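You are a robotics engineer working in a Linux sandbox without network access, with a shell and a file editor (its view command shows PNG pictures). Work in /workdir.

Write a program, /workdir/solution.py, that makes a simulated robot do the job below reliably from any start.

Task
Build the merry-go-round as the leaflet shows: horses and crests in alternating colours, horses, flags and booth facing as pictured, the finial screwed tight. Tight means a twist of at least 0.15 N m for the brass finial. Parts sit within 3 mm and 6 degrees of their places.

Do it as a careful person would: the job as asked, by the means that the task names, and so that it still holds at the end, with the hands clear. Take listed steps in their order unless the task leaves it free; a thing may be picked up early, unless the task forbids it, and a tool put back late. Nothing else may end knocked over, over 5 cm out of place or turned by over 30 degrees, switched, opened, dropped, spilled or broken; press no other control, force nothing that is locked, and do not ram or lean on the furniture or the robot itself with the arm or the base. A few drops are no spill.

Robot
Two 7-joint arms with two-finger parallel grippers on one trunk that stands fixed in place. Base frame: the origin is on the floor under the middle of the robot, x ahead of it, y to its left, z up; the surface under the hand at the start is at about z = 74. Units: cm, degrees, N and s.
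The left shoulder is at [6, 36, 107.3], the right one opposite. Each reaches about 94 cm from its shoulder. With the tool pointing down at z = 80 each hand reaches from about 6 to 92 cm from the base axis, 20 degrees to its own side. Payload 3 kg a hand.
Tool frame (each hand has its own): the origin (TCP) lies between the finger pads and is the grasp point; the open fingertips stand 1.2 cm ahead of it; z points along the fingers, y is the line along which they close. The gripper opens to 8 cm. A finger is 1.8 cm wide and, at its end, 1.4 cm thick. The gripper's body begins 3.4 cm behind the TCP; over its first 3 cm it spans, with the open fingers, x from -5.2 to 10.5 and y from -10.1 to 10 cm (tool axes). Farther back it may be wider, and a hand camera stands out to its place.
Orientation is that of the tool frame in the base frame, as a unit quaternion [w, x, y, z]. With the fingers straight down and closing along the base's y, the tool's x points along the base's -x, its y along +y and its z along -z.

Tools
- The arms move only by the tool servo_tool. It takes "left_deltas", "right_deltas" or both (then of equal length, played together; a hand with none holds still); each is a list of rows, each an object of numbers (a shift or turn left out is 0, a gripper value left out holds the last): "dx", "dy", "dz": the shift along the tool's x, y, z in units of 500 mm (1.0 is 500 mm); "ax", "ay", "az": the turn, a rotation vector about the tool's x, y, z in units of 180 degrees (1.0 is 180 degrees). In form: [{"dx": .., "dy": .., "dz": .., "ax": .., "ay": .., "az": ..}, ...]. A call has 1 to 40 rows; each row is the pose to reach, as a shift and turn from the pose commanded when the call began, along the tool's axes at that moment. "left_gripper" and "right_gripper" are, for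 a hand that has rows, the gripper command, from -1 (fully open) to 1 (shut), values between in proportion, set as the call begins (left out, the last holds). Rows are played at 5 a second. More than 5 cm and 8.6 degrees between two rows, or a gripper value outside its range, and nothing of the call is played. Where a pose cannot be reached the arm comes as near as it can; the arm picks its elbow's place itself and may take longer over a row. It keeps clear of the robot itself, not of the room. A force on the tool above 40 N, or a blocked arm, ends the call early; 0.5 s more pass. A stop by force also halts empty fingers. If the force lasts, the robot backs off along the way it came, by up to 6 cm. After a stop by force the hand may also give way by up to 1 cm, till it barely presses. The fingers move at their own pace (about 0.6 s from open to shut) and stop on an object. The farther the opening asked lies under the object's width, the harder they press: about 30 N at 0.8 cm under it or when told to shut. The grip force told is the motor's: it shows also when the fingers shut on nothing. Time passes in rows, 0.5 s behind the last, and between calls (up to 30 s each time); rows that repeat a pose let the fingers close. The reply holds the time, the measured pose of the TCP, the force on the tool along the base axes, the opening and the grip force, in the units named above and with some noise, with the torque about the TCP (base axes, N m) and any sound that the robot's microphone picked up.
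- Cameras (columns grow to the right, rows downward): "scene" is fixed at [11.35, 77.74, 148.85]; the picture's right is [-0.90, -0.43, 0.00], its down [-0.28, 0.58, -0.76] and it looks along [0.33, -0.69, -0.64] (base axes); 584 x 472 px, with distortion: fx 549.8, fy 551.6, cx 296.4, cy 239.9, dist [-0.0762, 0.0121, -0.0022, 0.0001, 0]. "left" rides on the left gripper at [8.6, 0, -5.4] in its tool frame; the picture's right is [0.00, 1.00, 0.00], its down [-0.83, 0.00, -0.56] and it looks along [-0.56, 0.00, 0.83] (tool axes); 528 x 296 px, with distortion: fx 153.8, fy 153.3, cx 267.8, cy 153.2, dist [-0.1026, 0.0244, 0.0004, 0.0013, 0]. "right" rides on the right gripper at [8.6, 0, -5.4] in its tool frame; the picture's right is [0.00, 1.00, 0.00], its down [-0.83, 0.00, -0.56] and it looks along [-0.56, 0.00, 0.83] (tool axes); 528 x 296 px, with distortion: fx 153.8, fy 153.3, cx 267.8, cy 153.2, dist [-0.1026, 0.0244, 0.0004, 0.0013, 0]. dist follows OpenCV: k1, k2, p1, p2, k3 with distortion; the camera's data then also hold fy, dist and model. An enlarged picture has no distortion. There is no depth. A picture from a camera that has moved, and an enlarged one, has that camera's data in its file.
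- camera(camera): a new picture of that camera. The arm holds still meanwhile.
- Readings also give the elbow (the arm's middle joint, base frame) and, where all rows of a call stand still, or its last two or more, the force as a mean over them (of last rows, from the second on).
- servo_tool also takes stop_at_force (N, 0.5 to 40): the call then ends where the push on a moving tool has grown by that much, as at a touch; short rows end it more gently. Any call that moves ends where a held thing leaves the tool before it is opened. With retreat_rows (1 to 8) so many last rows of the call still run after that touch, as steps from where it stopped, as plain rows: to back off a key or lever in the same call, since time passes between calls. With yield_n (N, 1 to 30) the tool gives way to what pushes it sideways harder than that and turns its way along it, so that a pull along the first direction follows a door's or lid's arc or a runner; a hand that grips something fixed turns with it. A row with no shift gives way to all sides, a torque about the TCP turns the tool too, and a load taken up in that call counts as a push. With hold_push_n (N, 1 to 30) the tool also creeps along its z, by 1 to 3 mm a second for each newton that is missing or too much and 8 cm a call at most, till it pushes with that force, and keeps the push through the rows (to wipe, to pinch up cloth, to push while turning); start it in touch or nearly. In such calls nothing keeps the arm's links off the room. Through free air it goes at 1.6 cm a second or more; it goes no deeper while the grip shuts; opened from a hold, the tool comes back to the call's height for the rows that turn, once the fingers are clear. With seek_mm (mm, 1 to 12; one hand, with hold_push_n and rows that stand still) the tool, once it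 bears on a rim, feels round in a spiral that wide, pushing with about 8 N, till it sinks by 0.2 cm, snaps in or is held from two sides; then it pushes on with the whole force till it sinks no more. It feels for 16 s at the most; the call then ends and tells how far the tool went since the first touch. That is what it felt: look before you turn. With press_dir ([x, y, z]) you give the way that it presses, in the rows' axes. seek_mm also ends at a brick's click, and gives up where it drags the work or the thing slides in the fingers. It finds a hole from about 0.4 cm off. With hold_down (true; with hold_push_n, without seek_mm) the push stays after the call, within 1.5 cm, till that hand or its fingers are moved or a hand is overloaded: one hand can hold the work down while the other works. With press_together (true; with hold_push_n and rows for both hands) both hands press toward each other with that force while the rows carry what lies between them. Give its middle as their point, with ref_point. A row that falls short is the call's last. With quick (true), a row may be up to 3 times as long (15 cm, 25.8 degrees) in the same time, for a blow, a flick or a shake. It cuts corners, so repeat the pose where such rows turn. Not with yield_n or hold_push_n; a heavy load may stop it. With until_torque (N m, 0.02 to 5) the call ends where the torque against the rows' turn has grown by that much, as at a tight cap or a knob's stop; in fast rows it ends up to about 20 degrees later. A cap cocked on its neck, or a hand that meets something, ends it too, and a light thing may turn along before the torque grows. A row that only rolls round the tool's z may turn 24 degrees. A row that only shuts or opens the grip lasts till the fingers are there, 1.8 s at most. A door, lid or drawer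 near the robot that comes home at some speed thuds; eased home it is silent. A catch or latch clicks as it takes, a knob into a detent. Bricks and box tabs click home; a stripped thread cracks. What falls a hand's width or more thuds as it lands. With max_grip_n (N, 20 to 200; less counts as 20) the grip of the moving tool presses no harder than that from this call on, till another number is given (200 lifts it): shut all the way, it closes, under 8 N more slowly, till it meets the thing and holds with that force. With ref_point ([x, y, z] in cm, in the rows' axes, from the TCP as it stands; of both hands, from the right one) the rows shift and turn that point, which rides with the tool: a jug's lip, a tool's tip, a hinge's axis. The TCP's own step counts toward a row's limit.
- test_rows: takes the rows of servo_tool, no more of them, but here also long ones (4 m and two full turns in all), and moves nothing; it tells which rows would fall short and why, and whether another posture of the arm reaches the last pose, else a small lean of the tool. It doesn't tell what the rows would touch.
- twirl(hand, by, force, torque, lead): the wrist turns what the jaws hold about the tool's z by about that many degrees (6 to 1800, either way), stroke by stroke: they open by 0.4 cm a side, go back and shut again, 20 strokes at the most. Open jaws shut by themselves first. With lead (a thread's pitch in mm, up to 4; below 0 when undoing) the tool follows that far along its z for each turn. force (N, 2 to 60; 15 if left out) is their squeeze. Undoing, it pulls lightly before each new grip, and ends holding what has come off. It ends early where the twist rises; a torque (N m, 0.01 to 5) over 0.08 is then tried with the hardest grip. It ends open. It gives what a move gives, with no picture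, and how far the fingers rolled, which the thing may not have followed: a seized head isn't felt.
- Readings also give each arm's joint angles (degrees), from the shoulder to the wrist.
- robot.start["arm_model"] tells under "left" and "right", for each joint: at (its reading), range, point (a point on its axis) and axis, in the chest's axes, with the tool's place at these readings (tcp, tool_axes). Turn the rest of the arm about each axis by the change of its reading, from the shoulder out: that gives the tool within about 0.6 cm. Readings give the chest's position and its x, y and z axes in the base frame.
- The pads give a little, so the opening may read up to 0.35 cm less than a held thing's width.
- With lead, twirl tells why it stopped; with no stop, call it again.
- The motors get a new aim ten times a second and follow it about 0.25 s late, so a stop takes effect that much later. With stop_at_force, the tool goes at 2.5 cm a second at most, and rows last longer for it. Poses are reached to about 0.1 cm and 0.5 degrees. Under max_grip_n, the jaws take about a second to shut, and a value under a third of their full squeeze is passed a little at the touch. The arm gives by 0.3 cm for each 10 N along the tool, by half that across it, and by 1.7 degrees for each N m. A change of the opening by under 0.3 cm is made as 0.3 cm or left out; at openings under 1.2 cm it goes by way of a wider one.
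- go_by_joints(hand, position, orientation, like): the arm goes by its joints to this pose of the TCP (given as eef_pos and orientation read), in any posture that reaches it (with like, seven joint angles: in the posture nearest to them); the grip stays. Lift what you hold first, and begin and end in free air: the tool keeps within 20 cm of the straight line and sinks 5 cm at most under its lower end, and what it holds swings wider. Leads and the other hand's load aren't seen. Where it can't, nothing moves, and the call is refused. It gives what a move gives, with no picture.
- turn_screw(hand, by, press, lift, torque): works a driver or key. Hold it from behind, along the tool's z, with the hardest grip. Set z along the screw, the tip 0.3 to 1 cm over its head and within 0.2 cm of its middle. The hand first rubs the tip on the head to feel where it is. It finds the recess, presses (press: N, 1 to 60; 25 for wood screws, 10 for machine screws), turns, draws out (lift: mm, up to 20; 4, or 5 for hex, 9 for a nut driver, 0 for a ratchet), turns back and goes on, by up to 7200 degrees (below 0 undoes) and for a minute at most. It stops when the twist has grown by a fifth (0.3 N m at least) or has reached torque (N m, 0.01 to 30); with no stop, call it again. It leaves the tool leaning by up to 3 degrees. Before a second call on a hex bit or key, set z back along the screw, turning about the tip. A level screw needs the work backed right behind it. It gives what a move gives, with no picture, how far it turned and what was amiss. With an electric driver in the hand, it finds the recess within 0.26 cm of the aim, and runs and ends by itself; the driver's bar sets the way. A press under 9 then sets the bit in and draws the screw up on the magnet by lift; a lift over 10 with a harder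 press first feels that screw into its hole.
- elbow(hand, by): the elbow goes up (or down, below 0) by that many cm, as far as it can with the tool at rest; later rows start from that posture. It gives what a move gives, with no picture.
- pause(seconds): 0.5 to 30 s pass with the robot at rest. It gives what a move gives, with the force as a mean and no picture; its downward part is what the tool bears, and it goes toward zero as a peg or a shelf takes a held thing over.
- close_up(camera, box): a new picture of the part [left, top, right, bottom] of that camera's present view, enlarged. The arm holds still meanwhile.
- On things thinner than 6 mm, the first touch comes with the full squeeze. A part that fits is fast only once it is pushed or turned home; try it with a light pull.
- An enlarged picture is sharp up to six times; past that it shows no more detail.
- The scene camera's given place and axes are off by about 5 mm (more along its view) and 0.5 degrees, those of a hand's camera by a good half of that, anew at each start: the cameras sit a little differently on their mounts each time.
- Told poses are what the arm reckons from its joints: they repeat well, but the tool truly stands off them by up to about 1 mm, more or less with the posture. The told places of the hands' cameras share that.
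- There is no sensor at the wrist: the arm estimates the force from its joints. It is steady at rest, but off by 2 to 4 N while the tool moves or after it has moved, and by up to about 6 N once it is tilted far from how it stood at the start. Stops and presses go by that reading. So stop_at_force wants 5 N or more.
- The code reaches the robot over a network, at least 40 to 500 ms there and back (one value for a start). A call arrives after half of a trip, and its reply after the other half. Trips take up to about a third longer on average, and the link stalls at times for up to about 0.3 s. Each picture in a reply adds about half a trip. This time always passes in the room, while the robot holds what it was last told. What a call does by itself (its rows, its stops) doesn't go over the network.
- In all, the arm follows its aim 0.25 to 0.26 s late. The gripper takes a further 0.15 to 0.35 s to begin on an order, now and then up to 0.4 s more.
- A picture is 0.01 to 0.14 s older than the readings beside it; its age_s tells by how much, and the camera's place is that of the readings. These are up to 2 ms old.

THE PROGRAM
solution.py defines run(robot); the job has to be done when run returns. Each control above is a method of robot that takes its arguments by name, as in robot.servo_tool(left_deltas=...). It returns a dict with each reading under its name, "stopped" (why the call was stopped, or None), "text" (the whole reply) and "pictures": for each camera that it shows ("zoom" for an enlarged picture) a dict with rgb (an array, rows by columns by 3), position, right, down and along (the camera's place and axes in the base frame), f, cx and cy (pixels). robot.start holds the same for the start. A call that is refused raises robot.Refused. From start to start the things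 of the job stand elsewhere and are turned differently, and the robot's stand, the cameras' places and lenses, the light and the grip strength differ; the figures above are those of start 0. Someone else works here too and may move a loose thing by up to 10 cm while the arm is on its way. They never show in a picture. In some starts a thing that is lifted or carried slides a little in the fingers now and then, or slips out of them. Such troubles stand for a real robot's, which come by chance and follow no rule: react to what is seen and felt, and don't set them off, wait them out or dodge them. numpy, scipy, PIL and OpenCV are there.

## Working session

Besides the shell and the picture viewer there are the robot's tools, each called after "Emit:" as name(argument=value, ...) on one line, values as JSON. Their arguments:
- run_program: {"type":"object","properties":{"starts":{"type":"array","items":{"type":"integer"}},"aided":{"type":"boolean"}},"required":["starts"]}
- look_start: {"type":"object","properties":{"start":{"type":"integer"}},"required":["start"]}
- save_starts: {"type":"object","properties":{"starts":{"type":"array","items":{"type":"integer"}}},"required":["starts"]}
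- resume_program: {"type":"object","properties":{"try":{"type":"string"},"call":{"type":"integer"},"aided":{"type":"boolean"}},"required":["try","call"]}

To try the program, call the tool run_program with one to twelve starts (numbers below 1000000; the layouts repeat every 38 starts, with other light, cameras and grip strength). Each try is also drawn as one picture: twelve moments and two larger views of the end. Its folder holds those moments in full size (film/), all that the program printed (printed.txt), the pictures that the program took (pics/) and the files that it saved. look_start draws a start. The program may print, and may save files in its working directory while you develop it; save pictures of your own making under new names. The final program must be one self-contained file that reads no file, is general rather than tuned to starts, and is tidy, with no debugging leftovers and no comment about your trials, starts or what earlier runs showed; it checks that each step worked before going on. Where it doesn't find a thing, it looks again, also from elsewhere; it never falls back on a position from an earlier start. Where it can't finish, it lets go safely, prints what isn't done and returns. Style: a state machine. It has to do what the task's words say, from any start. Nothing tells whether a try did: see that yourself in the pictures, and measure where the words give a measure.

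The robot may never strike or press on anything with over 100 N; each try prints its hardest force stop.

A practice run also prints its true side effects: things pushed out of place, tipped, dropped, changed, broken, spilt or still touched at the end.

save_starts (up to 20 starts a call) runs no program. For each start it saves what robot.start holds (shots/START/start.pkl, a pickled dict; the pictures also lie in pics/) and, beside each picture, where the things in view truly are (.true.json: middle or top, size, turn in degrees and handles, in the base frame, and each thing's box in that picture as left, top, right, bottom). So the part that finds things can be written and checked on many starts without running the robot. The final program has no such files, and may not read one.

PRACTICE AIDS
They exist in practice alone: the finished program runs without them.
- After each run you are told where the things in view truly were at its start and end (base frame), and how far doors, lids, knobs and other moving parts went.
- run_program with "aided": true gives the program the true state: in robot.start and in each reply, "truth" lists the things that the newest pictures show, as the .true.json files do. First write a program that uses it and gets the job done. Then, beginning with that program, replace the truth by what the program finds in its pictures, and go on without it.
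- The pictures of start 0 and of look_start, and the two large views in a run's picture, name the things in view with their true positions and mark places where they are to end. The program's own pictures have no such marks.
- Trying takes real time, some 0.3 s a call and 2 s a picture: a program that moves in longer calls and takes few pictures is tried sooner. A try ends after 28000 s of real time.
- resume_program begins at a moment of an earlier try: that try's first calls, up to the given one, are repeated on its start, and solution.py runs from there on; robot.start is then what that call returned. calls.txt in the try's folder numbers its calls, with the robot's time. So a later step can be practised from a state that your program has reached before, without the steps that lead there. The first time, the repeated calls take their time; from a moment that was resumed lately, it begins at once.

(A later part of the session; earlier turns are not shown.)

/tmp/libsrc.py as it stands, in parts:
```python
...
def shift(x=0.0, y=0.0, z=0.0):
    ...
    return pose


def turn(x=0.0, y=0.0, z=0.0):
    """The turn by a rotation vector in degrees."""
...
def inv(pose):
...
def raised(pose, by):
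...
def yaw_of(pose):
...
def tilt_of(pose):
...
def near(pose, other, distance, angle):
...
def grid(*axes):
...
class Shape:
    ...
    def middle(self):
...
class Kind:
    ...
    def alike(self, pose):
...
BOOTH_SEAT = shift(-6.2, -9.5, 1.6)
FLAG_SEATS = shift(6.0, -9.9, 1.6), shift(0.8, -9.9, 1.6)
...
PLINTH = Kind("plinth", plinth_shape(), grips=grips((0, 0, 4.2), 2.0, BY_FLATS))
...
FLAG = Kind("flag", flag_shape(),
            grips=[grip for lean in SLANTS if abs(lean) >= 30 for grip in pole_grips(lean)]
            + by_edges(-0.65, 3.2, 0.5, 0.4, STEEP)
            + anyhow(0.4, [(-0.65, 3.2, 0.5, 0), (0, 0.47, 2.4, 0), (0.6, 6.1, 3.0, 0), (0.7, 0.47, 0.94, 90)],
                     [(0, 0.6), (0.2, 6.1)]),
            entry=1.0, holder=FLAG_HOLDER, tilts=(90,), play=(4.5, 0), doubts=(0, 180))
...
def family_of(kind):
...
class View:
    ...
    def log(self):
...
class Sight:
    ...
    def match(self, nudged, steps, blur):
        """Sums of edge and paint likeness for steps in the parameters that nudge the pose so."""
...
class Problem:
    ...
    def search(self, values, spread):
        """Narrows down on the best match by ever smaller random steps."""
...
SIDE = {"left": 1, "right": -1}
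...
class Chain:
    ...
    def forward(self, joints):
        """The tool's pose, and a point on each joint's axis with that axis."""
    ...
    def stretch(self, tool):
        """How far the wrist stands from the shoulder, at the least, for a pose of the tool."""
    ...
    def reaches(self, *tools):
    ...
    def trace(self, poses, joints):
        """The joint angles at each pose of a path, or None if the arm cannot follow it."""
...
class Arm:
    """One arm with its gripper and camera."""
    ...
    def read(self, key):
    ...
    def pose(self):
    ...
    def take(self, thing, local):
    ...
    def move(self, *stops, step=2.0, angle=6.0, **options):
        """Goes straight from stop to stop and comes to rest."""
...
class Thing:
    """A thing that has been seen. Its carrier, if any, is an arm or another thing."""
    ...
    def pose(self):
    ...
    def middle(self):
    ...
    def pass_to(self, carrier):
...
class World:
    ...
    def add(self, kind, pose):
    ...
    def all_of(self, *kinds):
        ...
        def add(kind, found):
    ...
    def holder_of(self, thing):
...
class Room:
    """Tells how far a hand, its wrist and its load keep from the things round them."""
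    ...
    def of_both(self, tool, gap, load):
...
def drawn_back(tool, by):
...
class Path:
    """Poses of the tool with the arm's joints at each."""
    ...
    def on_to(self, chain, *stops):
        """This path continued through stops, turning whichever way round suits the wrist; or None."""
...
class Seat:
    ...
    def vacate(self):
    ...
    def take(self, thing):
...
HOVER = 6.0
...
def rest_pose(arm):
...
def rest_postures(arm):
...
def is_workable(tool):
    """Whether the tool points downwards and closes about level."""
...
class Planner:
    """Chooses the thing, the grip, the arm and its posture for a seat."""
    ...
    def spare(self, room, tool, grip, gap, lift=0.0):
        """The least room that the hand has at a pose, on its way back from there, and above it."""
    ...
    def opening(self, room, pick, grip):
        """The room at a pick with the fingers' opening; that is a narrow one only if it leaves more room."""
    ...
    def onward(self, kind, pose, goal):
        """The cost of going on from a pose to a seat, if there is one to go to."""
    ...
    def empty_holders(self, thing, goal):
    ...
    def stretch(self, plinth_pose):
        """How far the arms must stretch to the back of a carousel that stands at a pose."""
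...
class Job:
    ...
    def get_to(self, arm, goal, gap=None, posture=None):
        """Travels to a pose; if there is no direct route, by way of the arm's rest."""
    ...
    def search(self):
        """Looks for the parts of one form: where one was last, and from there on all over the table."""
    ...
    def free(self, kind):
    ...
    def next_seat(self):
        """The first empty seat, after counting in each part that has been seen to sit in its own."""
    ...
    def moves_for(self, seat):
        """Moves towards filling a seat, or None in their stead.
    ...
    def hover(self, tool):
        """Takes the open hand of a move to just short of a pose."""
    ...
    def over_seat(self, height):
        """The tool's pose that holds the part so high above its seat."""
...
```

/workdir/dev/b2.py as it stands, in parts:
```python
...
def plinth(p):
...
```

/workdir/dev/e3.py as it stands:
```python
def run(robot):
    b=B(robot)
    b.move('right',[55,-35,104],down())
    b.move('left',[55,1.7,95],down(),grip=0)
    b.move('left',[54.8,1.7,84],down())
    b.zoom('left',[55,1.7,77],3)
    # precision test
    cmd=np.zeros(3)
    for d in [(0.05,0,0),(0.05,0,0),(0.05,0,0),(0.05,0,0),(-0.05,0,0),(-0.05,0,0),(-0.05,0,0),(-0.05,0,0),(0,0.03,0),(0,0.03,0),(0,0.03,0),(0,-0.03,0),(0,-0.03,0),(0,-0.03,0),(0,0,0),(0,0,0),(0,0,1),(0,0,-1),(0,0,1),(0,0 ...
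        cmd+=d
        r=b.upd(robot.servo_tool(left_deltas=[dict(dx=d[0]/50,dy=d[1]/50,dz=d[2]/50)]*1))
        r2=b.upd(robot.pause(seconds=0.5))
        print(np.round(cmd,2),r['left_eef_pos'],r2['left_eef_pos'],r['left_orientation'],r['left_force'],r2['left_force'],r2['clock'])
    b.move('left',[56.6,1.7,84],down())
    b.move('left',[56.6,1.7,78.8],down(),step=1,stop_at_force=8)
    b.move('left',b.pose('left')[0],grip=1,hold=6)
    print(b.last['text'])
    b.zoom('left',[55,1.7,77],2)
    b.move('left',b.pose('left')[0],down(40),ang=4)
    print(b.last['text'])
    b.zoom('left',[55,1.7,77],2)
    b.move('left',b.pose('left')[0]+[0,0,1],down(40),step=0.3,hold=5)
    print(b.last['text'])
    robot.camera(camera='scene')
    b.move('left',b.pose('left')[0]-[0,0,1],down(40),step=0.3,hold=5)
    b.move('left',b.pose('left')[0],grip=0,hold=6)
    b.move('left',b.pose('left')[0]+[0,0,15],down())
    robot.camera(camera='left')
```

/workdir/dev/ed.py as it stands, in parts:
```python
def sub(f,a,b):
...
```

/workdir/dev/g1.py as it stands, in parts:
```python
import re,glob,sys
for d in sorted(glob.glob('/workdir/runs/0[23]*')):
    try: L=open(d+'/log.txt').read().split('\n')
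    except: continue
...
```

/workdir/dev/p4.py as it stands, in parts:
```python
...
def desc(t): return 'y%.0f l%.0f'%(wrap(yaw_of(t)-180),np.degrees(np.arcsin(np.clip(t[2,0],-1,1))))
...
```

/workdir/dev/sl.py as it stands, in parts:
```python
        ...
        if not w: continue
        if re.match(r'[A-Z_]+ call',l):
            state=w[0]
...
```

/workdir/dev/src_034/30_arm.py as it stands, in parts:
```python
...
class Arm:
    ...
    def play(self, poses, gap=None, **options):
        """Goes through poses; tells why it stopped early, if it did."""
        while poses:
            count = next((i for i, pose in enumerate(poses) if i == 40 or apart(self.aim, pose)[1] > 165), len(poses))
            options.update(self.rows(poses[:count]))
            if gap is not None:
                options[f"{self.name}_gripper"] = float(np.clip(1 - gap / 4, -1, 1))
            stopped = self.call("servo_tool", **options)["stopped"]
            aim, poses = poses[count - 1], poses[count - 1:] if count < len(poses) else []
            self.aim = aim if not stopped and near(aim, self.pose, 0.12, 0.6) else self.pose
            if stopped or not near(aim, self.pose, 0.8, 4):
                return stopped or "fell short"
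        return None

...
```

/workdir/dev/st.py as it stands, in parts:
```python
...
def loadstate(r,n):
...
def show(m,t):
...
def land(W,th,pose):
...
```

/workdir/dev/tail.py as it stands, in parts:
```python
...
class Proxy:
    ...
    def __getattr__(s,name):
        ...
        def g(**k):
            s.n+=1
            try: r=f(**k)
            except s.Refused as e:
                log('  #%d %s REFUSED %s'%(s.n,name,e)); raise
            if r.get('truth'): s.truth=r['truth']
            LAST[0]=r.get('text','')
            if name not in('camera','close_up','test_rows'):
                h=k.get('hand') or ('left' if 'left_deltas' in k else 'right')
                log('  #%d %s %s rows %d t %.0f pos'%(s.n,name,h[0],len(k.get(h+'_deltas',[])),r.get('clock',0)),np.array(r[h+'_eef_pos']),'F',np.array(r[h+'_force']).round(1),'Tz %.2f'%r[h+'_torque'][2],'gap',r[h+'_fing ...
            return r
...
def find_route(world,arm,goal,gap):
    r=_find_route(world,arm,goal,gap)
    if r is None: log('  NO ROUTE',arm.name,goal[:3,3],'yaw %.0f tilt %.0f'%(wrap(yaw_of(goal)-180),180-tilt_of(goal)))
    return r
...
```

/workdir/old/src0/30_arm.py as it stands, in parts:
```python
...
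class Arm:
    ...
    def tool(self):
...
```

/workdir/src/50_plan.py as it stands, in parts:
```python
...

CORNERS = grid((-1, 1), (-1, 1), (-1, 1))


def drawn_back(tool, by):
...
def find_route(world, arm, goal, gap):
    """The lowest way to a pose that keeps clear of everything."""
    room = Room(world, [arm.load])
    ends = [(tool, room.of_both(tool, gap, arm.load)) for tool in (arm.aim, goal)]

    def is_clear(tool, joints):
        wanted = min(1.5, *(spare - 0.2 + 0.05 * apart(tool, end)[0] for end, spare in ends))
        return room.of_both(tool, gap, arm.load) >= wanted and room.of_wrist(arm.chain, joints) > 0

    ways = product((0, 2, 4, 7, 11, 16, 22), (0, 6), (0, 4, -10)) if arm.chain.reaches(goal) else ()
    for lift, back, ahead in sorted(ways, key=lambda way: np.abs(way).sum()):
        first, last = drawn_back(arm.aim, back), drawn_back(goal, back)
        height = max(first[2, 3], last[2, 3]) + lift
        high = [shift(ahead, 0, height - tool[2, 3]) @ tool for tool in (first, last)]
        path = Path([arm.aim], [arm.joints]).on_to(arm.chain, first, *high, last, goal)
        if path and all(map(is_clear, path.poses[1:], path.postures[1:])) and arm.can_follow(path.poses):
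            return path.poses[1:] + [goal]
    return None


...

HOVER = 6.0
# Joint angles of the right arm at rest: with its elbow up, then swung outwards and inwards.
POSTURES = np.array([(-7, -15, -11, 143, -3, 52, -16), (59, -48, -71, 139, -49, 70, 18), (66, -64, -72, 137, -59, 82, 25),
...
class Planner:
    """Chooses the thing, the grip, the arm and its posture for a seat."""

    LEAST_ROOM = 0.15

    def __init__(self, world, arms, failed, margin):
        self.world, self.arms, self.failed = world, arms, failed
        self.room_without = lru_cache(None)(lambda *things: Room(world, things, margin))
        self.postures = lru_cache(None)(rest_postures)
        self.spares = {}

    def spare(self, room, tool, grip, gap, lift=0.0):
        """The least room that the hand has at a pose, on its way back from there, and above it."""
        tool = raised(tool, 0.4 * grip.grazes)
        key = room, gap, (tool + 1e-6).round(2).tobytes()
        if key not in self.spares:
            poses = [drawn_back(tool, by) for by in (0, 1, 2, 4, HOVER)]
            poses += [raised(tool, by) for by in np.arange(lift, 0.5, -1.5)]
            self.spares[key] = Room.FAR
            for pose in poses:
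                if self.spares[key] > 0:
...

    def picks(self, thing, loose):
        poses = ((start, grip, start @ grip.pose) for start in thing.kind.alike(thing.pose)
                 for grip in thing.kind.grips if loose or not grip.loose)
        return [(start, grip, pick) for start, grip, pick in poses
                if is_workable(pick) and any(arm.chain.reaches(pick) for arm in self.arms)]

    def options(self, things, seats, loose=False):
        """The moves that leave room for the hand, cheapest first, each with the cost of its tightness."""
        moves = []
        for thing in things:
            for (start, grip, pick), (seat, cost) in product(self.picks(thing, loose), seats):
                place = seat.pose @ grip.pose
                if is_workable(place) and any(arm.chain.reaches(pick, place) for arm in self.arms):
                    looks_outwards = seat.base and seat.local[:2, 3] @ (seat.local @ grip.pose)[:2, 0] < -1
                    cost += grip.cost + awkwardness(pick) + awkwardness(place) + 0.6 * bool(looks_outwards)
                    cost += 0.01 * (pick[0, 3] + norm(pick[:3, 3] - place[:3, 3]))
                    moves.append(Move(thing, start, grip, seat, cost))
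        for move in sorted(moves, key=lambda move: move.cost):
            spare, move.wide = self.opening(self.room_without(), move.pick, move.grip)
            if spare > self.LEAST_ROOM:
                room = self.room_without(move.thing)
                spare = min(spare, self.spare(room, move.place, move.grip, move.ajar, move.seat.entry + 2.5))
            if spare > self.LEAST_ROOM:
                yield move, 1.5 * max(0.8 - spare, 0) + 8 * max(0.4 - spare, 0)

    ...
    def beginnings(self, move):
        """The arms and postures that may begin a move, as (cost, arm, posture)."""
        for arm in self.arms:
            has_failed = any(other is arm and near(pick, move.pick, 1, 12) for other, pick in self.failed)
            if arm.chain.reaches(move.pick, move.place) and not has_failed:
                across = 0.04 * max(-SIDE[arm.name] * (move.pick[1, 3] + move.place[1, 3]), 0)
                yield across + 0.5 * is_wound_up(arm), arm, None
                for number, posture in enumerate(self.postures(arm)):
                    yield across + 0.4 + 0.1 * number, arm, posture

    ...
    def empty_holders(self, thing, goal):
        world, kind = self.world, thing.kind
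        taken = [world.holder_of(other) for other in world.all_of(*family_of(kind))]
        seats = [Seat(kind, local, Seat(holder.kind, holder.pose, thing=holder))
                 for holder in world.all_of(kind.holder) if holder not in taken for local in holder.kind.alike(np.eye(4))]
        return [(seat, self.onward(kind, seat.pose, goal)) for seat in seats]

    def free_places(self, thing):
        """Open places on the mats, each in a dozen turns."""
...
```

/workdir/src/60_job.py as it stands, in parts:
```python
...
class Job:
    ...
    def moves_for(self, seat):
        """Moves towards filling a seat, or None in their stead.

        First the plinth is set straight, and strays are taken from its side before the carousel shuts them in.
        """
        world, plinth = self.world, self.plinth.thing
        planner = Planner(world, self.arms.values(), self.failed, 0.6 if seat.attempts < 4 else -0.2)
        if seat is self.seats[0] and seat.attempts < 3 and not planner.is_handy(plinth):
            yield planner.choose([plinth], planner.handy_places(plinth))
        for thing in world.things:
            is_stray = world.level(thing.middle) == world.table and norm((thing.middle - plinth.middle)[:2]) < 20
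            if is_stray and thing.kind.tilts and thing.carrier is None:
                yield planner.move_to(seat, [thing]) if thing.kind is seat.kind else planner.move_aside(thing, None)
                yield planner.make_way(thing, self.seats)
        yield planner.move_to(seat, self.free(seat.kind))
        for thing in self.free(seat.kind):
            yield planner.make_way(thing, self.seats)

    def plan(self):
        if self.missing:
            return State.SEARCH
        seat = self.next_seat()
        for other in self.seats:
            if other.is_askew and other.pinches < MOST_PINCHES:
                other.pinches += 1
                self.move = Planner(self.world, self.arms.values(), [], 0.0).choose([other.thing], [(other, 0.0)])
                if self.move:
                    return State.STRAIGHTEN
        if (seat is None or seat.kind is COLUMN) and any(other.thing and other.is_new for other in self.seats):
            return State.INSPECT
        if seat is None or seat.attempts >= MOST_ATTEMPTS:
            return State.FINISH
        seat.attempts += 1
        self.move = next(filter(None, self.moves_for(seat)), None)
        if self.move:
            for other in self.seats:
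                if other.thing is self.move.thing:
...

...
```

View /workdir/runs/034_start111/film.png

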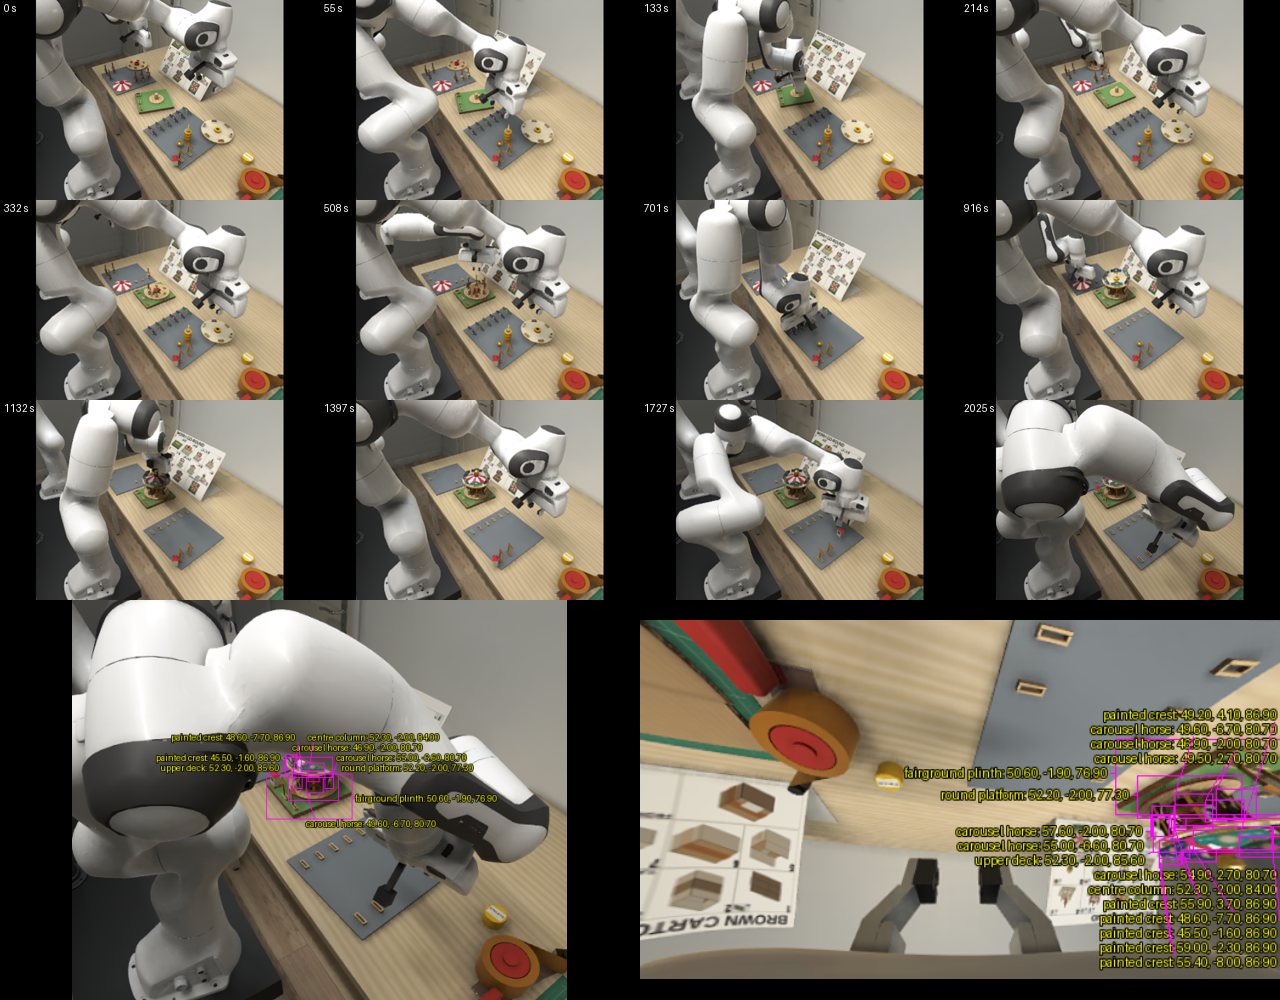

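```bash
cd /workdir/dev; cat lib.py | head -20; cat > r2.py <<'E'
from st import *
def probe(r,n):
    job=loadstate(r,n); seat=job.next_seat(); job.failed=[]; seat.attempts=1
    m=next(filter(None,job.moves_for(seat))); print(show(m,time.time()), m.thing.middle)
    a=m.arm; ch=a.chain; print(ch.range.T)
    a.aim=rest_pose(a); j=m.posture if m.posture is not None else rest_postures(a)[0]; a.readings[a.name+'_joint angles']=j
    p=Path([a.aim],[j]).on_to(ch,raised(m.pick,10)); print('above',p and p.postures[-1].round())
    if p: p=p.on_to(ch,drawn_back(m.pick,HOVER)); print('hover',p and p.postures[-1].round())
    if p: p=p.on_to(ch,m.pick); print('pick',p and p.postures[-1].round())
    goal=drawn_back(m.pick,HOVER); room=Room(job.world,[None]); gap=m.wide
    ends = [(tool, room.of_both(tool, gap, None)) for tool in (a.aim, goal)]
    res={}
    for lift,back,ahead in product((0,2,4,7,11,16,22),(0,6),(0,4,-10,8,12)):
        first, last = drawn_back(a.aim, back), drawn_back(goal, back)
        height = max(first[2, 3], last[2, 3]) + lift
        high = [shift(ahead, 0, height - tool[2, 3]) @ tool for tool in (first, last)]
        path=Path([a.aim],[j]); k=0
        for s in (first,*high,last,goal):
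            path=path.on_to(ch,s)
            if path is None: break
            k+=1
        res[lift,back,ahead]=k
    print(''.join(map(str,res.values())))
    return job,m
if __name__=='__main__':
    probe('034_start38',626); probe('034_start111',597)
E
python r2.py
```

```text
import glob,pickle,sys,json,time
src=''.join(open(f).read() for f in sorted(glob.glob('/workdir/src/*.py')))
open('/tmp/libsrc.py','w').write(src)
exec(compile(src,'/tmp/libsrc.py','exec'))
np.set_printoptions(precision=2,suppress=True,linewidth=200)
sys.path.insert(0,'/workdir/dev')
from show import mont
NOM=shift(8.6,0,-5.4)@turn(y=-34.2)@turn(z=90)
def campose(c):
    T=np.eye(4); M=np.c_[c['right'],c['down'],c['along']]; u,_,v=np.linalg.svd(M); T[:3,:3]=u@v; T[:3,3]=c['position']; return T
def M7():
    p=pickle.load(open('/workdir/data/plinth_final.pkl','rb'))
    return {h:NOM@twist(np.array([p[f'm{h}{i}'] for i in range(6)])) for h in ('left','right')}
def mkview(d,mount=None):
    if 'tool' in d: tool=d['tool'].copy()
    else:
        tool=campose(d['pic'])@inv(NOM); tool[:3,3]=d['p']
    return View(d['pic'],tool,MOUNT if mount is None else mount,d['gap'])
def overlay(view,items,sc=2,cover=None,colour=(0,255,255)):
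    im=cv2.resize(view.rgb,None,fx=sc,fy=sc,interpolation=cv2.INTER_CUBIC)
flag r y4>-1 l40>40 c4.2 0s [ 35.23 -46.75  78.2 ]
[[-164.  -99. -164.    6. -164.  -33. -209.]
 [ 164.   99.  164.  174.  164.  179.  119.]]
above None
2222322223222352223322233222332223323333232333333333333333333333333333
booth r@59 y-31>-3 l25>25 c6.3 0s [ 34.05 -47.02  76.89]
[[-164.  -99. -164.    6. -164.  -33. -209.]
 [ 164.   99.  164.  174.  164.  179.  119.]]
above [  20.  -27.  -66.  174. -114.   18.   93.]
hover [  41.  -25.  -87.  173. -135.   23.  113.]
pick [  71.  -35. -118.  165. -144.   33.  117.]
2323523233232333323323233332333323333233332333333333333333333333333333
```

```bash
cd /workdir/dev; cat dr.py; cat > g2.py <<'E'
from st import *
import re
job=loadstate('034_start38',626); ch={n:a.chain for n,a in job.arms.items()}
rows=[];cross=[]
for d in sorted(glob.glob('/workdir/runs/0[23]*')):
    if int(d.split('/')[-1][:3])<27: continue
    try: L=open(d+'/log.txt').read().split('\n')
    except: continue
    for i,l in enumerate(L):
        m=re.match(r'APPROACH call (\d+) real (\d+) (.*) (left|right) (seat|REST) at \[(.*)\] yaws (\S+) (\S+) leans (\S+) (\S+) cost (\S+) (.*)',l)
        if not m: continue
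        J=None;nr=0
        for q in L[i+1:]:
            if re.match(r'[A-Z_]+ call',q): break
            nr+='NO ROUTE' in q
            k=re.search(r'servo_tool %s .*J \[(.*?)\]'%m[4][0],q)
            if k: J=np.array(k[1].split(),float)
        ok=q.startswith('GRASP'); p=np.array(m[6].split(),float)
        if p[1]*SIDE[m[4]]<-15: cross.append((round(p[1]*SIDE[m[4]]),ok))
        if ok and J is not None:
            s=ch[m[4]].stretch(ch[m[4]].forward(J)[0])
            if s<25: rows.append((round(s,1),d.split('/')[-1].replace('start',''),m[3],p[:2].round(),m[9],m[11],J.astype(int),m[12][:5],nr))
for r in sorted(rows,key=lambda r:r[0]): print(*r)
print(sorted(cross))
E
python g2.py | cut -c1-600
```

```text
from st import *
import os
for d in sorted(sum((glob.glob('/workdir/runs/'+a+'*') for a in sys.argv[1:]),[])):
    r=d.split('/')[-1]; f=sorted(glob.glob(d+'/st/*_PLAN.pkl'))[0]; job=loadstate(r,int(os.path.basename(f)[:4]))
    for s,l in zip(job.seats[-3:],(BOOTH_SEAT,*FLAG_SEATS)): s.local=l
    for th in job.world.all_of(FINIAL):
        fix={'030_start36':((57.94,-8.37),-150),'030_start63':((41.3,-32.75),-20)}.get(r)
        if fix: th.pose=standing(*fix[0],job.world.table,fix[1])@FINIAL.rests()[2]
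    t=time.time(); p=job.plinth.thing.middle[:2].round(); out=dryrun(job,True)
    print(r[9:],p,'%.0fs'%(time.time()-t),'; '.join(out),flush=True)
15.3 034_111 flag [ 37. -47.] 40 5.20 [  2  -7 -30 172 136  27  11] None 0
16.0 027_90 flag [ 38. -49.] 35 4.44 [ -24   -4    3  168  144   20 -164] None 0
17.7 034_41 booth [ 41. -30.] 31 3.37 [-52 -59 104 170 131  39 -66] [-93. 0
17.9 034_41 flag [ 42. -37.] 35 4.11 [-67 -49 102 171 145  39 -96] None 0
18.4 030_33 flag [ 43. -38.] 36 3.90 [ -75  -41   98  170  140   41 -111] [-93. 0
18.6 027_81 flag [ 43. -39.] 35 3.85 [115  65 -72 172 144  49 -80] None 0
18.7 030_34 booth [ 42. -37.] 35 4.06 [ -76  -42  100  170  143   42 -111] [-100 0
18.8 030_26 flag [ 42. -40.] 40 4.41 [ -76  -41  100  171  155   39 -114] [-93. 0
18.8 030_32 flag [ 41. -50.] 40 3.68 [-100  -32   95  170  144   42 -129] None 0
19.0 034_111 flag [ 42. -47.] 41 3.91 [-101  -23   92  169  137   43 -142] [-100 0
19.3 030_28 flag [ 43. -29.] 42 3.78 [-40 -78 121 169 148  40 -48] [-100 0
19.3 030_34 flag [ 43. -44.] 40 4.21 [ -93  -34   95  170  141   48 -132] [-100 0
19.6 034_111 brown horse [34. 35.] 0 2.81 [-57 -67  81 170  78  69 -46] None 0
19.7 030_28 flag [ 43. -29.] 40 3.32 [-39 -79 121 168 147  40 -46] [-100 0
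19.9 027_90 flag [ 43. -49.] 40 3.20 [ -96  -53  101  171  144   58 -114] None 0
19.9 031_73 brown horse [34. 35.] 1 3.25 [-55 -60  79 170  73  62 -44] [-94. 0
20.0 031_73 brown horse [34. 27.] 1 2.27 [-36 -43  72 171  63  46 -24] None 0
20.7 031_73 brown horse [34. 28.] 1 2.80 [-46 -67  83 168  77  69 -33] [-94. 0
20.7 034_111 brown horse [34. 28.] 0 2.86 [-46 -67  83 168  78  69 -32] [-94. 0
20.8 034_38 blue crest [ 34. -26.] 0 1.84 [-47 -76  96 167  93  74  53] [-93. 0
20.8 034_45 flag [ 45. -36.] 40 3.44 [-60 -76 115 170 152  53 -72] None 0
21.0 027_90 booth [ 36. -43.] 35 3.46 [-59 -70 115 167  79  39  53] [-93. 0
21.0 031_53 booth [ 43. -44.] 33 8.86 [  61   18  -61  157  159   17 -139] [ 59. 0
21.2 034_45 booth [ 45. -30.] 36 3.16 [-57 -68 111 165 141  42 -67] [-93. 0
21.4 034_100 booth [ 45. -41.] 44 9.43 [  1   7 -16 163 137  37  10] None 0
21.4 034_111 blue crest [ 34. -27.] 1 1.85 [-50 -78  96 166  92  78  48] [-93. 0
21.6 027_81 white horse [48. 46.] 40 4.48 [ -92  -31   90  162  135   35 -120] [-94. 0
22.0 031_73 blue crest [ 34. -27.] 1 1.81 [-51 -78  95 165  91  78  49] [-93. 0
22.3 031_44 flag [ 47. -43.] 40 3.36 [  67  -54 -110  161 -152   32   90] [ 66. 0
22.4 034_41 flag [ 47. -36.] 40 3.51 [ -96  -19  107  159  164   26 -146] [-100 5
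22.5 030_26 flag [ 47. -40.] 41 3.96 [-76 -67 110 166 150  51 -87] [-93. 1
22.6 030_33 flag [ 48. -37.] 40 3.10 [ -80  -53  105  165  147   50 -106] None 0
22.6 034_82 flag [ 47. -43.] 41 3.36 [-77 -75 111 167 150  58 -83] None 0
22.7 030_32 flag [ 46. -50.] 40 2.93 [-94 -71 108 167 147  63 -94] None 0
22.8 027_81 booth [ 36. -32.] 4 0.51 [ 80  -8 -80 170 -29  18 -74] None 0
22.8 027_92 booth [ 46. -36.] 32 5.17 [-74 -63 112 161 137  39 -69] [-93. 0
22.8 034_88 booth [ 47. -35.] 35 2.84 [-73 -64 108 163 139  47 -82] None 0
23.0 027_76 brown horse [38. 32.] 1 2.24 [-55 -39  75 166  61  44 -35] [-82. 0
23.0 027_81 flag [ 48. -39.] 40 3.09 [108  72 -69 165 148  52 -79] None 0
23.0 031_51 flag [ 48. -34.] 40 3.34 [-61 -75 113 164 149  47 -68] [-100 0
23.0 034_111 booth [ 34. -47.] 30 7.74 [-13  -1 -23 166  61  35  27] None 0
23.1 030_29 flag [ 48. -35.] 40 3.26 [107  61 -72 163 149  44 -90] None 0
23.1 030_31 flag [ 48. -37.] 40 2.64 [-74 -62 109 163 149  44 -88] None 0
23.1 030_34 flag [ 48. -43.] 36 3.76 [ -89  -62  102  164  135   59 -100] None 0
23.1 034_38 brown horse [38. 32.] 0 2.39 [-23 -17  36 170  24  26 -11] None 0
23.1 034_88 flag [ 48. -42.] 40 2.95 [-79 -73 109 166 148  60 -88] None 0
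23.2 027_79 white horse [49. 43.] 30 5.11 [-111   37   79  156 -119   18 -107] [ -7. 1
23.2 027_90 brown horse [38. 32.] 0 2.35 [-126   24  120  168  -42   32   34] None 0
23.3 031_69 flag [ 48. -37.] 40 3.43 [-70 -71 111 164 149  49 -78] [-100 0
23.6 027_81 canopy [39. 26.] 6 1.17 [-57 -32  94 163  73  30 -20] None 0
23.6 034_139 flag [ 48. -32.] 40 3.34 [-62 -75 112 163 148  48 -72] [-100 0
23.6 034_139 flag [ 49. -32.] 40 3.13 [-62 -75 112 163 148  48 -71] None 0
23.9 031_53 flag [ 49. -43.] 35 3.89 [ -91  -54  103  161  135   50 -101] [-100 0
23.9 034_139 flag [ 49. -32.] 39 3.19 [-62 -75 113 162 147  47 -70] [-100 0
24.1 027_90 blue crest [ 38. -28.] 1 1.34 [ -3  -4  19 169   6  14 -80] None 0
24.4 030_28 brown horse [38. 44.] 0 2.07 [-41 -16  32 168  19  26 -29] None 0
24.7 027_90 brown horse [38. 25.] 0 2.21 [-21 -17  46 167  26  27   0] None 0
24.7 034_111 white horse [39. 34.] 1 2.43 [-69 -65  85 161  77  69 -49] None 0
24.8 031_73 white horse [39. 35.] 1 2.43 [-68 -58  84 161  74  62 -46] None 0
24.8 034_45 flag [ 50. -36.] 40 3.02 [-70 -79 112 162 148  54 -73] None 0
[(-47, False), (-47, False), (-47, False), (-47, False), (-47, False), (-47, False), (-38, False), (-38, True), (-33, False), (-33, True), (-33, True), (-33, True), (-32, False), (-32, False), (-32, True), (-32, True), (-30, True), (-29, True), (-19, True), (-18, True), (-16, True), (-15, True), (-15, True)]
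```

```bash
cd /workdir/dev; cat ed.py; cat > e1.py <<'E'
from ed import *
# router: also ways that do not go level
sub('50','''    ways = product((0, 2, 4, 7, 11, 16, 22), (0, 6), (0, 4, -10)) if arm.chain.reaches(goal) else ()
    for lift, back, ahead in sorted(ways, key=lambda way: np.abs(way).sum()):
        first, last = drawn_back(arm.aim, back), drawn_back(goal, back)
        height = max(first[2, 3], last[2, 3]) + lift
        high = [shift(ahead, 0, height - tool[2, 3]) @ tool for tool in (first, last)]
        path = Path([arm.aim], [arm.joints]).on_to(arm.chain, first, *high, last, goal)
''','''    def ways():
        """Stops on the way: first level ones, and last a slanting way by a point above where the tool aims."""
        detours = product((0, 2, 4, 7, 11, 16, 22), (0, 6), (0, 4, -10))
        for lift, back, ahead in sorted(detours, key=lambda detour: np.abs(detour).sum()):
            first, last = drawn_back(arm.aim, back), drawn_back(goal, back)
            height = max(first[2, 3], last[2, 3]) + lift
            yield first, *(shift(ahead, 0, height - tool[2, 3]) @ tool for tool in (first, last)), last
        for lift, height in product((0, 7), (10, 6, 14)):
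            yield raised(arm.aim, lift), raised(drawn_back(goal, -HOVER), height)

    for stops in ways() if arm.chain.reaches(goal) else ():
        path = Path([arm.aim], [arm.joints]).on_to(arm.chain, *stops, goal)
''')
sub('50','''HOVER = 6.0
# Joint angles''','''# Joint angles''')
sub('50','''CORNERS = grid((-1, 1), (-1, 1), (-1, 1))
''','''CORNERS = grid((-1, 1), (-1, 1), (-1, 1))
HOVER = 6.0
''')
sub('50','''    """Chooses the thing, the grip, the arm and its posture for a seat."""

    LEAST_ROOM = 0.15

    def __init__(self, world, arms, failed, margin):
        self.world, self.arms, self.failed = world, arms, failed
        self.room_without = lru_cache(None)(lambda *things: Room(world, things, margin))
''','''    """Chooses the thing, the grip, the arm and its posture for a seat.

    A bold one goes closer to the leaflet, and folds an arm tighter.
    """

    LEAST_ROOM = 0.15

    def __init__(self, world, arms, failed, is_bold):
        self.world, self.arms, self.failed = world, arms, failed
        self.least_stretch = 0.0 if is_bold else 17.5
        self.room_without = lru_cache(None)(lambda *things: Room(world, things, -0.2 if is_bold else 0.6))
''')
sub('50','''    def picks(self, thing, loose):
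''','''    def arms_for(self, *tools):
        """The arms that can work at these poses, without folding too tightly or meeting the other one at its rest."""
        if not all(map(is_workable, tools)):
            return []
        tightest = min(arm.chain.stretch(drawn_back(tool, HOVER)) for arm in self.arms for tool in tools)
        return [arm for arm in self.arms if tightest > self.least_stretch and arm.chain.reaches(*tools)
                and min(SIDE[arm.name] * tool[1, 3] for tool in tools) > -36]

    def picks(self, thing, loose):
''')
sub('50','''        return [(start, grip, pick) for start, grip, pick in poses
                if is_workable(pick) and any(arm.chain.reaches(pick) for arm in self.arms)]
''','''        return [(start, grip, pick) for start, grip, pick in poses if self.arms_for(pick)]
''')
sub('50','''                if is_workable(place) and any(arm.chain.reaches(pick, place) for arm in self.arms):
''','''                if self.arms_for(place, pick):
''')
sub('50','''        for arm in self.arms:
            has_failed = any(other is arm and near(pick, move.pick, 1, 12) for other, pick in self.failed)
            if arm.chain.reaches(move.pick, move.place) and not has_failed:
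''','''        for arm in self.arms_for(move.pick, move.place):
            if not any(other is arm and near(pick, move.pick, 1, 12) for other, pick in self.failed):
''')
sub('50','''        world, kind = self.world, thing.kind
        taken = [world.holder_of(other) for other in world.all_of(*family_of(kind))]
''','''        """The holders that a thing may go into, its own too if it is turned round."""
        world, kind = self.world, thing.kind
        taken = [world.holder_of(other) for other in world.all_of(*family_of(kind)) if other is not thing]
''')
sub('50','''        return [(seat, self.onward(kind, seat.pose, goal)) for seat in seats]
''','''        return [(seat, self.onward(kind, seat.pose, goal)) for seat in seats
                if not any(near(seat.pose, pose, 1, 30) for pose in kind.alike(thing.pose))]
''')
sub('60','''self.failed, 0.6 if seat.attempts < 4 else -0.2)''','''self.failed, seat.attempts >= 4)''')
sub('60','''Planner(self.world, self.arms.values(), [], 0.0)''','''Planner(self.world, self.arms.values(), [], True)''')
E
python e1.py
cat > sim.py <<'E'
"""dry run with the real router: python sim.py RUN[:call] ..."""
from st import *
import os,lib
class Ref(Exception): pass
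def setj(a,pose,j):
    a.aim=pose; r=a.readings; r[a.name+'_joint angles']=j; r[a.name+'_eef_pos']=pose[:3,3]; r[a.name+'_orientation']=np.roll(Rotation.from_matrix(pose[:3,:3]).as_quat(),1)
def play(a,poses,gap=None,**o):
    js=a.chain.trace(poses,a.joints)
    if gap is not None: a.readings[a.name+'_finger_gap']=gap
    if js is None: FLAGS.append('IK'); return 'fell short'
    setj(a,poses[-1],js[-1])
def act(a,c,**k): setj(a,rest_pose(a),np.array(k['like']))
Arm.play=play; Arm.act=act; Arm.can_follow=lambda a,p:True
FLAGS=[]
def perform(job,m):
    a=m.arm; job.move=m; th=m.thing; th.pose=m.start
    if not job.hover(m.pick): return 'nohover'
    if a.move(m.pick,step=1): return 'nopick'
    a.readings[a.name+'_finger_gap']=m.grip.width; a.take(th,inv(m.grip.pose)); bad=None
    if a.move(raised(a.aim,3),step=1): bad='nolift'
    elif not job.get_to(a,job.over_seat(m.seat.entry+2.5)): bad='nocarry'
    elif a.move(job.over_seat(0),step=1): bad='noplace'
    a.load=None; th.pass_to(None)
    if bad: th.pose=m.start; setj(a,rest_pose(a),rest_postures(a)[0]); return bad
    a.readings[a.name+'_finger_gap']=m.ajar
    if a.move(drawn_back(a.aim,HOVER),step=1): FLAGS.append('noback')
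def simrun(job,quiet=True):
    W=job.world; out=[]; job.is_tight=True; job.failed=[]; job.robot=type('R',(),dict(Refused=Ref))
    for s in job.seats: s.attempts=0; s.__dict__.setdefault('pinches',0)
    for n in range(80):
        seat=job.next_seat()
        if seat is None: break
        if not job.free(seat.kind): W.add(seat.kind,seat.pose); out.append('unseen '+seat.kind.name); continue
        t=time.time(); seat.attempts+=1; m=next(filter(None,job.moves_for(seat)),None); text=show(m,t); FLAGS.clear()
        if m:
            for o in job.seats:
                if o.thing is m.thing: o.vacate()
        bad=m and perform(job,m)
        if not quiet or m is None or bad or FLAGS or (m.seat is not seat and m.thing.kind is not PLINTH) or m.cost>6 or time.time()-t>25:
            out.append(('' if m is None or m.seat is seat else 'SEAT ' if m.seat in job.seats else 'REST%d '%tilt_of(m.seat.pose))+(seat.kind.name+' ' if m is None else '')+text+(' !'+bad if bad else '')+''.join(' !'+f for f in FLAGS))
        if m is None: seat.attempts+=2; job.failed=[]
        if seat.attempts>9: job.free(seat.kind)[-1].pose=seat.pose; out.append('GIVEUP'); continue
        if bad: job.failed.append((m.arm,m.pick))
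        elif m: m.thing.pose=m.seat.pose if m.seat.base or m.thing.kind is PLINTH else land(W,m.thing,m.seat.pose)
    return out
if __name__=='__main__':
  for arg in sys.argv[1:]:
    a,_,n=arg.partition(':')
    for d in sorted(glob.glob('/workdir/runs/'+a+('' if n else '*'))):
        r=d.split('/')[-1]; f=sorted(glob.glob(d+'/st/*_PLAN.pkl'))
        if not f: continue
        job=loadstate(r,int(n or os.path.basename(f[0])[:4]))
        for s,l in zip(job.seats[-3:],(BOOTH_SEAT,*FLAG_SEATS)): s.local=l
        t=time.time(); p=job.plinth.thing.middle[:2].round(); out=simrun(job,not n)
        print(r[:3]+r[9:],p,'%.0fs'%(time.time()-t),'; '.join(out).replace('white ','').replace('brown ','').replace('blue ','').replace('teal ',''),flush=True)
E
(python sim.py 034_start38:626 &  python sim.py 034_start111:597 034_start80:581; wait)
```

```text
def sub(f,a,b):
    f='/workdir/src/'+[x for x in __import__('os').listdir('/workdir/src') if x.startswith(str(f))][0]
    s=open(f).read(); assert s.count(a)==1,(s.count(a),a); open(f,'w').write(s.replace(a,b))
def between_(f,a,b,new):
    f='/workdir/src/'+[x for x in __import__('os').listdir('/workdir/src') if x.startswith(str(f))][0]
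    s=open(f).read(); i=s.index(a); j=s.index(b,i+1); open(f,'w').write(s[:i]+new+s[j:])
03438 [49. -8.] 13s flag NONE 2s; flag r y4>-1 l40>40 c4.2 6s; flag r y4>-1 l35>35 c4.2 3s
034111 [50. -2.] 31s REST0 booth r y60>60 l35>35 c7.6 14s; booth r@-93 y-30>-3 l30>30 c3.0 2s; flag NONE 1s; flag r@59 y7>-3 l40>40 c4.5 7s; flag r@-100 y5>-3 l41>40 c3.9 3s
03480 [60. -7.] 17s REST0 booth r y81>-90 l0>0 c6.2 13s; booth r y0>-10 l30>30 c2.5 1s; flag r@-100 y-0>-10 l40>40 c3.1 2s; flag r y1>-10 l40>40 c3.1 1s
```

```bash
cd /workdir/dev; cat > r3.py <<'E'
from st import *
from p4 import desc
for r,n in (('034_start38',626),('034_start111',1122)):
    job=loadstate(r,n); seat=job.next_seat(); P=Planner(job.world,job.arms.values(),[],False)
    for th in job.free(FLAG):
        print(th.middle,yaw_of(th.pose),[(s.pose[:2,3].round(),round(yaw_of(s.pose)),round(c,1)) for s,c in P.empty_holders(th,seat)])
        turned=th.pose@turn(z=180); room=P.room_without()
        rows=[]
        for st,g,p in P.picks(Thing(FLAG,turned),False):
            pl=seat.pose@g.pose
            if P.arms_for(pl,p) and P.spare(room,pl,g,2.2,3.5)>0.15: rows.append((desc(p),[round(P.opening(P.room_without(*w),p,g)[0],2) for w in ((),(th,))]))
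        print(rows)
        print([(desc(p),g.width,round(P.opening(room,p,g)[0],2)) for st,g,p in P.picks(th,True) if g.loose and P.opening(room,p,g)[0]>0.1])
E
python r3.py
```

```text
[ 40.23 -46.39  78.19] -86.25085539125584 [(array([ 40., -46.]), 94, inf)]
[('y3 l65', [np.float64(-0.47), np.float64(0.6)]), ('y3 l65', [np.float64(-0.47), np.float64(0.77)]), ('y3 l60', [np.float64(-0.47), np.float64(1.17)]), ('y3 l60', [np.float64(-0.47), np.float64(1.36)]), ('y3 l55', [np.float64(-0.47), np.float64(1.57)]), ('y3 l55', [np.float64(-0.47), np.float64(1.82)]), ('y3 l50', [np.float64(-0.48), np.float64(1.45)]), ('y3 l50', [np.float64(-0.47), np.float64(1.71)]), ('y3 l45', [np.float64(-0.5), np.float64(1.3)]), ('y3 l45', [np.float64(-0.47), np.float64(1.57)]), ('y4 l40', [np.float64(-0.5), np.float64(1.11)]), ('y4 l40', [np.float64(-0.5), np.float64(1.38)]), ('y-176 l-30', [np.float64(-0.54), np.float64(0.47)]), ('y-176 l-30', [np.float64(-0.5), np.float64(0.78)]), ('y-176 l-35', [np.float64(-0.5), np.float64(0.85)]), ('y-176 l-35', [np.float64(-0.5), np.float64(1.13)]), ('y-176 l-40', [np.float64(-0.5), np.float64(0.69)]), ('y-176 l-40', [np.float64(-0.5), np.float64(0.99)]), ('y-177 l-45', [np.float64(-0.5), np.float64(0.05)]), ('y-177 l-45', [np.float64(-0.47), np.float64(0.33)]), ('y-177 l-50', [np.float64(-0.61), np.float64(-0.61)]), ('y-177 l-50', [np.float64(-0.47), np.float64(-0.35)]), ('y-177 l-55', [np.float64(-1.28), np.float64(-1.28)]), ('y-177 l-55', [np.float64(-1.05), np.float64(-1.05)]), ('y-177 l-45', [np.float64(-0.29), np.float64(0.39)]), ('y-177 l-50', [np.float64(-0.44), np.float64(-0.44)]), ('y-177 l-55', [np.float64(-1.23), np.float64(-1.23)]), ('y3 l65', [np.float64(-0.29), np.float64(0.59)]), ('y3 l60', [np.float64(-0.28), np.float64(1.16)])]
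[('y3 l60', 0.5, np.float64(0.84)), ('y3 l60', 3.0, np.float64(0.98)), ('y-177 l-60', 3.0, np.float64(0.59)), ('y-87 l60', 0.4, np.float64(1.0)), ('y-86 l30', 0.4, np.float64(1.0)), ('y-86 l-0', 0.4, np.float64(1.0)), ('y-86 l-30', 0.4, np.float64(1.0)), ('y-86 l-60', 0.4, np.float64(0.2)), ('y94 l60', 0.4, np.float64(1.0)), ('y94 l30', 0.4, np.float64(1.0)), ('y94 l0', 0.4, np.float64(1.0)), ('y94 l-30', 0.4, np.float64(1.0)), ('y93 l-60', 0.4, np.float64(1.0))]
[ 35.23 -46.75  78.2 ] -86.31053435683926 [(array([ 35., -46.]), 94, inf)]
[('y3 l65', [np.float64(-2.06), np.float64(-2.06)]), ('y3 l65', [np.float64(-1.79), np.float64(-1.79)]), ('y3 l60', [np.float64(-2.03), np.float64(-2.03)]), ('y3 l60', [np.float64(-1.97), np.float64(-1.97)]), ('y3 l55', [np.float64(-2.07), np.float64(-2.07)]), ('y3 l55', [np.float64(-2.08), np.float64(-2.08)]), ('y3 l50', [np.float64(-1.97), np.float64(-1.97)]), ('y3 l50', [np.float64(-1.92), np.float64(-1.92)]), ('y3 l45', [np.float64(-1.68), np.float64(-1.68)]), ('y3 l45', [np.float64(-1.68), np.float64(-1.68)]), ('y3 l40', [np.float64(-1.28), np.float64(-1.28)]), ('y3 l40', [np.float64(-1.28), np.float64(-1.28)]), ('y-177 l-30', [np.float64(-0.54), np.float64(-0.54)]), ('y-177 l-30', [np.float64(-0.54), np.float64(-0.54)]), ('y-177 l-35', [np.float64(-0.9), np.float64(-0.9)]), ('y-177 l-35', [np.float64(-0.9), np.float64(-0.9)]), ('y-177 l-40', [np.float64(-1.28), np.float64(-1.28)]), ('y-177 l-40', [np.float64(-1.28), np.float64(-1.28)]), ('y-177 l-45', [np.float64(-1.68), np.float64(-1.68)]), ('y-177 l-45', [np.float64(-1.68), np.float64(-1.68)]), ('y-177 l-50', [np.float64(-1.97), np.float64(-1.97)]), ('y-177 l-50', [np.float64(-1.92), np.float64(-1.92)]), ('y-177 l-55', [np.float64(-2.07), np.float64(-2.07)]), ('y-177 l-55', [np.float64(-2.08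), np.float64(-2.08)]), ('y-177 l-45', [np.float64(-1.74), np.float64(-1.74)]), ('y-177 l-50', [np.float64(-1.76), np.float64(-1.76)]), ('y-177 l-55', [np.float64(-1.74), np.float64(-1.74)]), ('y3 l65', [np.float64(-1.34), np.float64(-1.34)]), ('y3 l60', [np.float64(-1.53), np.float64(-1.53)])]
[('y-87 l60', 0.4, np.float64(1.0)), ('y-86 l30', 0.4, np.float64(1.0)), ('y-86 l-0', 0.4, np.float64(1.0)), ('y-86 l-30', 0.4, np.float64(1.0)), ('y-86 l-60', 0.4, np.float64(0.2)), ('y94 l60', 0.4, np.float64(1.0)), ('y94 l30', 0.4, np.float64(1.0)), ('y94 l0', 0.4, np.float64(1.0)), ('y94 l-30', 0.4, np.float64(1.0)), ('y93 l-60', 0.4, np.float64(1.0))]
[ 41.81 -46.77  78.23] -85.03771147559968 [(array([ 42., -46.]), 95, inf)]
[('y4 l64', [np.float64(-0.47), np.float64(0.75)]), ('y4 l64', [np.float64(-0.47), np.float64(0.93)]), ('y4 l59', [np.float64(-0.47), np.float64(1.32)]), ('y4 l59', [np.float64(-0.47), np.float64(1.53)]), ('y4 l54', [np.float64(-0.47), np.float64(1.61)]), ('y4 l54', [np.float64(-0.47), np.float64(1.83)]), ('y4 l49', [np.float64(-0.48), np.float64(1.49)]), ('y4 l49', [np.float64(-0.47), np.float64(1.72)]), ('y4 l44', [np.float64(-0.5), np.float64(1.33)]), ('y4 l44', [np.float64(-0.47), np.float64(1.57)]), ('y4 l39', [np.float64(-0.5), np.float64(1.12)]), ('y4 l39', [np.float64(-0.5), np.float64(1.39)]), ('y-175 l-29', [np.float64(-0.54), np.float64(0.46)]), ('y-175 l-29', [np.float64(-0.5), np.float64(0.78)]), ('y-175 l-34', [np.float64(-0.5), np.float64(0.84)]), ('y-175 l-34', [np.float64(-0.5), np.float64(1.13)]), ('y-176 l-39', [np.float64(-0.5), np.float64(0.89)]), ('y-176 l-39', [np.float64(-0.5), np.float64(1.2)]), ('y-176 l-44', [np.float64(-0.5), np.float64(0.26)]), ('y-176 l-44', [np.float64(-0.47), np.float64(0.54)]), ('y-176 l-49', [np.float64(-0.48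), np.float64(-0.41)]), ('y-176 l-49', [np.float64(-0.47), np.float64(-0.15)]), ('y-176 l-54', [np.float64(-1.08), np.float64(-1.08)]), ('y-176 l-54', [np.float64(-0.85), np.float64(-0.85)]), ('y-176 l-44', [np.float64(-0.29), np.float64(0.61)]), ('y-176 l-49', [np.float64(-0.28), np.float64(-0.22)]), ('y-176 l-54', [np.float64(-1.02), np.float64(-1.02)]), ('y4 l64', [np.float64(-0.29), np.float64(0.76)]), ('y4 l59', [np.float64(-0.28), np.float64(1.33)])]
[('y4 l59', 0.5, np.float64(0.84)), ('y4 l59', 3.0, np.float64(0.98)), ('y-176 l-59', 3.0, np.float64(0.85)), ('y-84 l59', 0.4, np.float64(1.0)), ('y-85 l29', 0.4, np.float64(1.0)), ('y-85 l-1', 0.4, np.float64(1.0)), ('y-85 l-31', 0.4, np.float64(1.0)), ('y-86 l-61', 0.4, np.float64(0.19)), ('y94 l61', 0.4, np.float64(1.0)), ('y95 l31', 0.4, np.float64(1.0)), ('y95 l1', 0.4, np.float64(1.0)), ('y95 l-29', 0.4, np.float64(1.0)), ('y96 l-59', 0.4, np.float64(1.0))]
[ 36.81 -47.28  78.2 ] -83.01172300054934 [(array([ 37., -47.]), 97, inf)]
[('y7 l65', [np.float64(-2.04), np.float64(-2.04)]), ('y7 l65', [np.float64(-1.76), np.float64(-1.76)]), ('y7 l60', [np.float64(-2.05), np.float64(-2.05)]), ('y7 l60', [np.float64(-1.98), np.float64(-1.98)]), ('y7 l55', [np.float64(-2.09), np.float64(-2.09)]), ('y7 l55', [np.float64(-2.09), np.float64(-2.09)]), ('y7 l50', [np.float64(-1.96), np.float64(-1.96)]), ('y7 l50', [np.float64(-1.95), np.float64(-1.95)]), ('y7 l45', [np.float64(-1.7), np.float64(-1.7)]), ('y7 l45', [np.float64(-1.7), np.float64(-1.7)]), ('y7 l40', [np.float64(-1.29), np.float64(-1.29)]), ('y7 l40', [np.float64(-1.29), np.float64(-1.29)]), ('y-173 l-30', [np.float64(-0.55), np.float64(-0.55)]), ('y-173 l-30', [np.float64(-0.55), np.float64(-0.55)]), ('y-173 l-35', [np.float64(-0.91), np.float64(-0.91)]), ('y-173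 l-35', [np.float64(-0.91), np.float64(-0.91)]), ('y-173 l-40', [np.float64(-1.29), np.float64(-1.29)]), ('y-173 l-40', [np.float64(-1.29), np.float64(-1.29)]), ('y-173 l-45', [np.float64(-1.68), np.float64(-1.7)]), ('y-173 l-45', [np.float64(-1.7), np.float64(-1.7)]), ('y-173 l-50', [np.float64(-1.96), np.float64(-1.96)]), ('y-173 l-50', [np.float64(-1.95), np.float64(-1.95)]), ('y-173 l-55', [np.float64(-2.09), np.float64(-2.09)]), ('y-173 l-55', [np.float64(-2.09), np.float64(-2.09)]), ('y-173 l-45', [np.float64(-1.78), np.float64(-1.78)]), ('y-173 l-50', [np.float64(-1.79), np.float64(-1.79)]), ('y-173 l-55', [np.float64(-1.77), np.float64(-1.77)]), ('y7 l65', [np.float64(-1.36), np.float64(-1.36)]), ('y7 l60', [np.float64(-1.53), np.float64(-1.53)])]
[('y-83 l60', 0.4, np.float64(1.0)), ('y-83 l30', 0.4, np.float64(1.0)), ('y-83 l-0', 0.4, np.float64(1.0)), ('y-83 l-30', 0.4, np.float64(1.0)), ('y-83 l-60', 0.4, np.float64(0.29)), ('y97 l60', 0.4, np.float64(1.0)), ('y97 l30', 0.4, np.float64(1.0)), ('y97 l0', 0.4, np.float64(1.0)), ('y97 l-30', 0.4, np.float64(1.0)), ('y97 l-60', 0.4, np.float64(1.0))]
```

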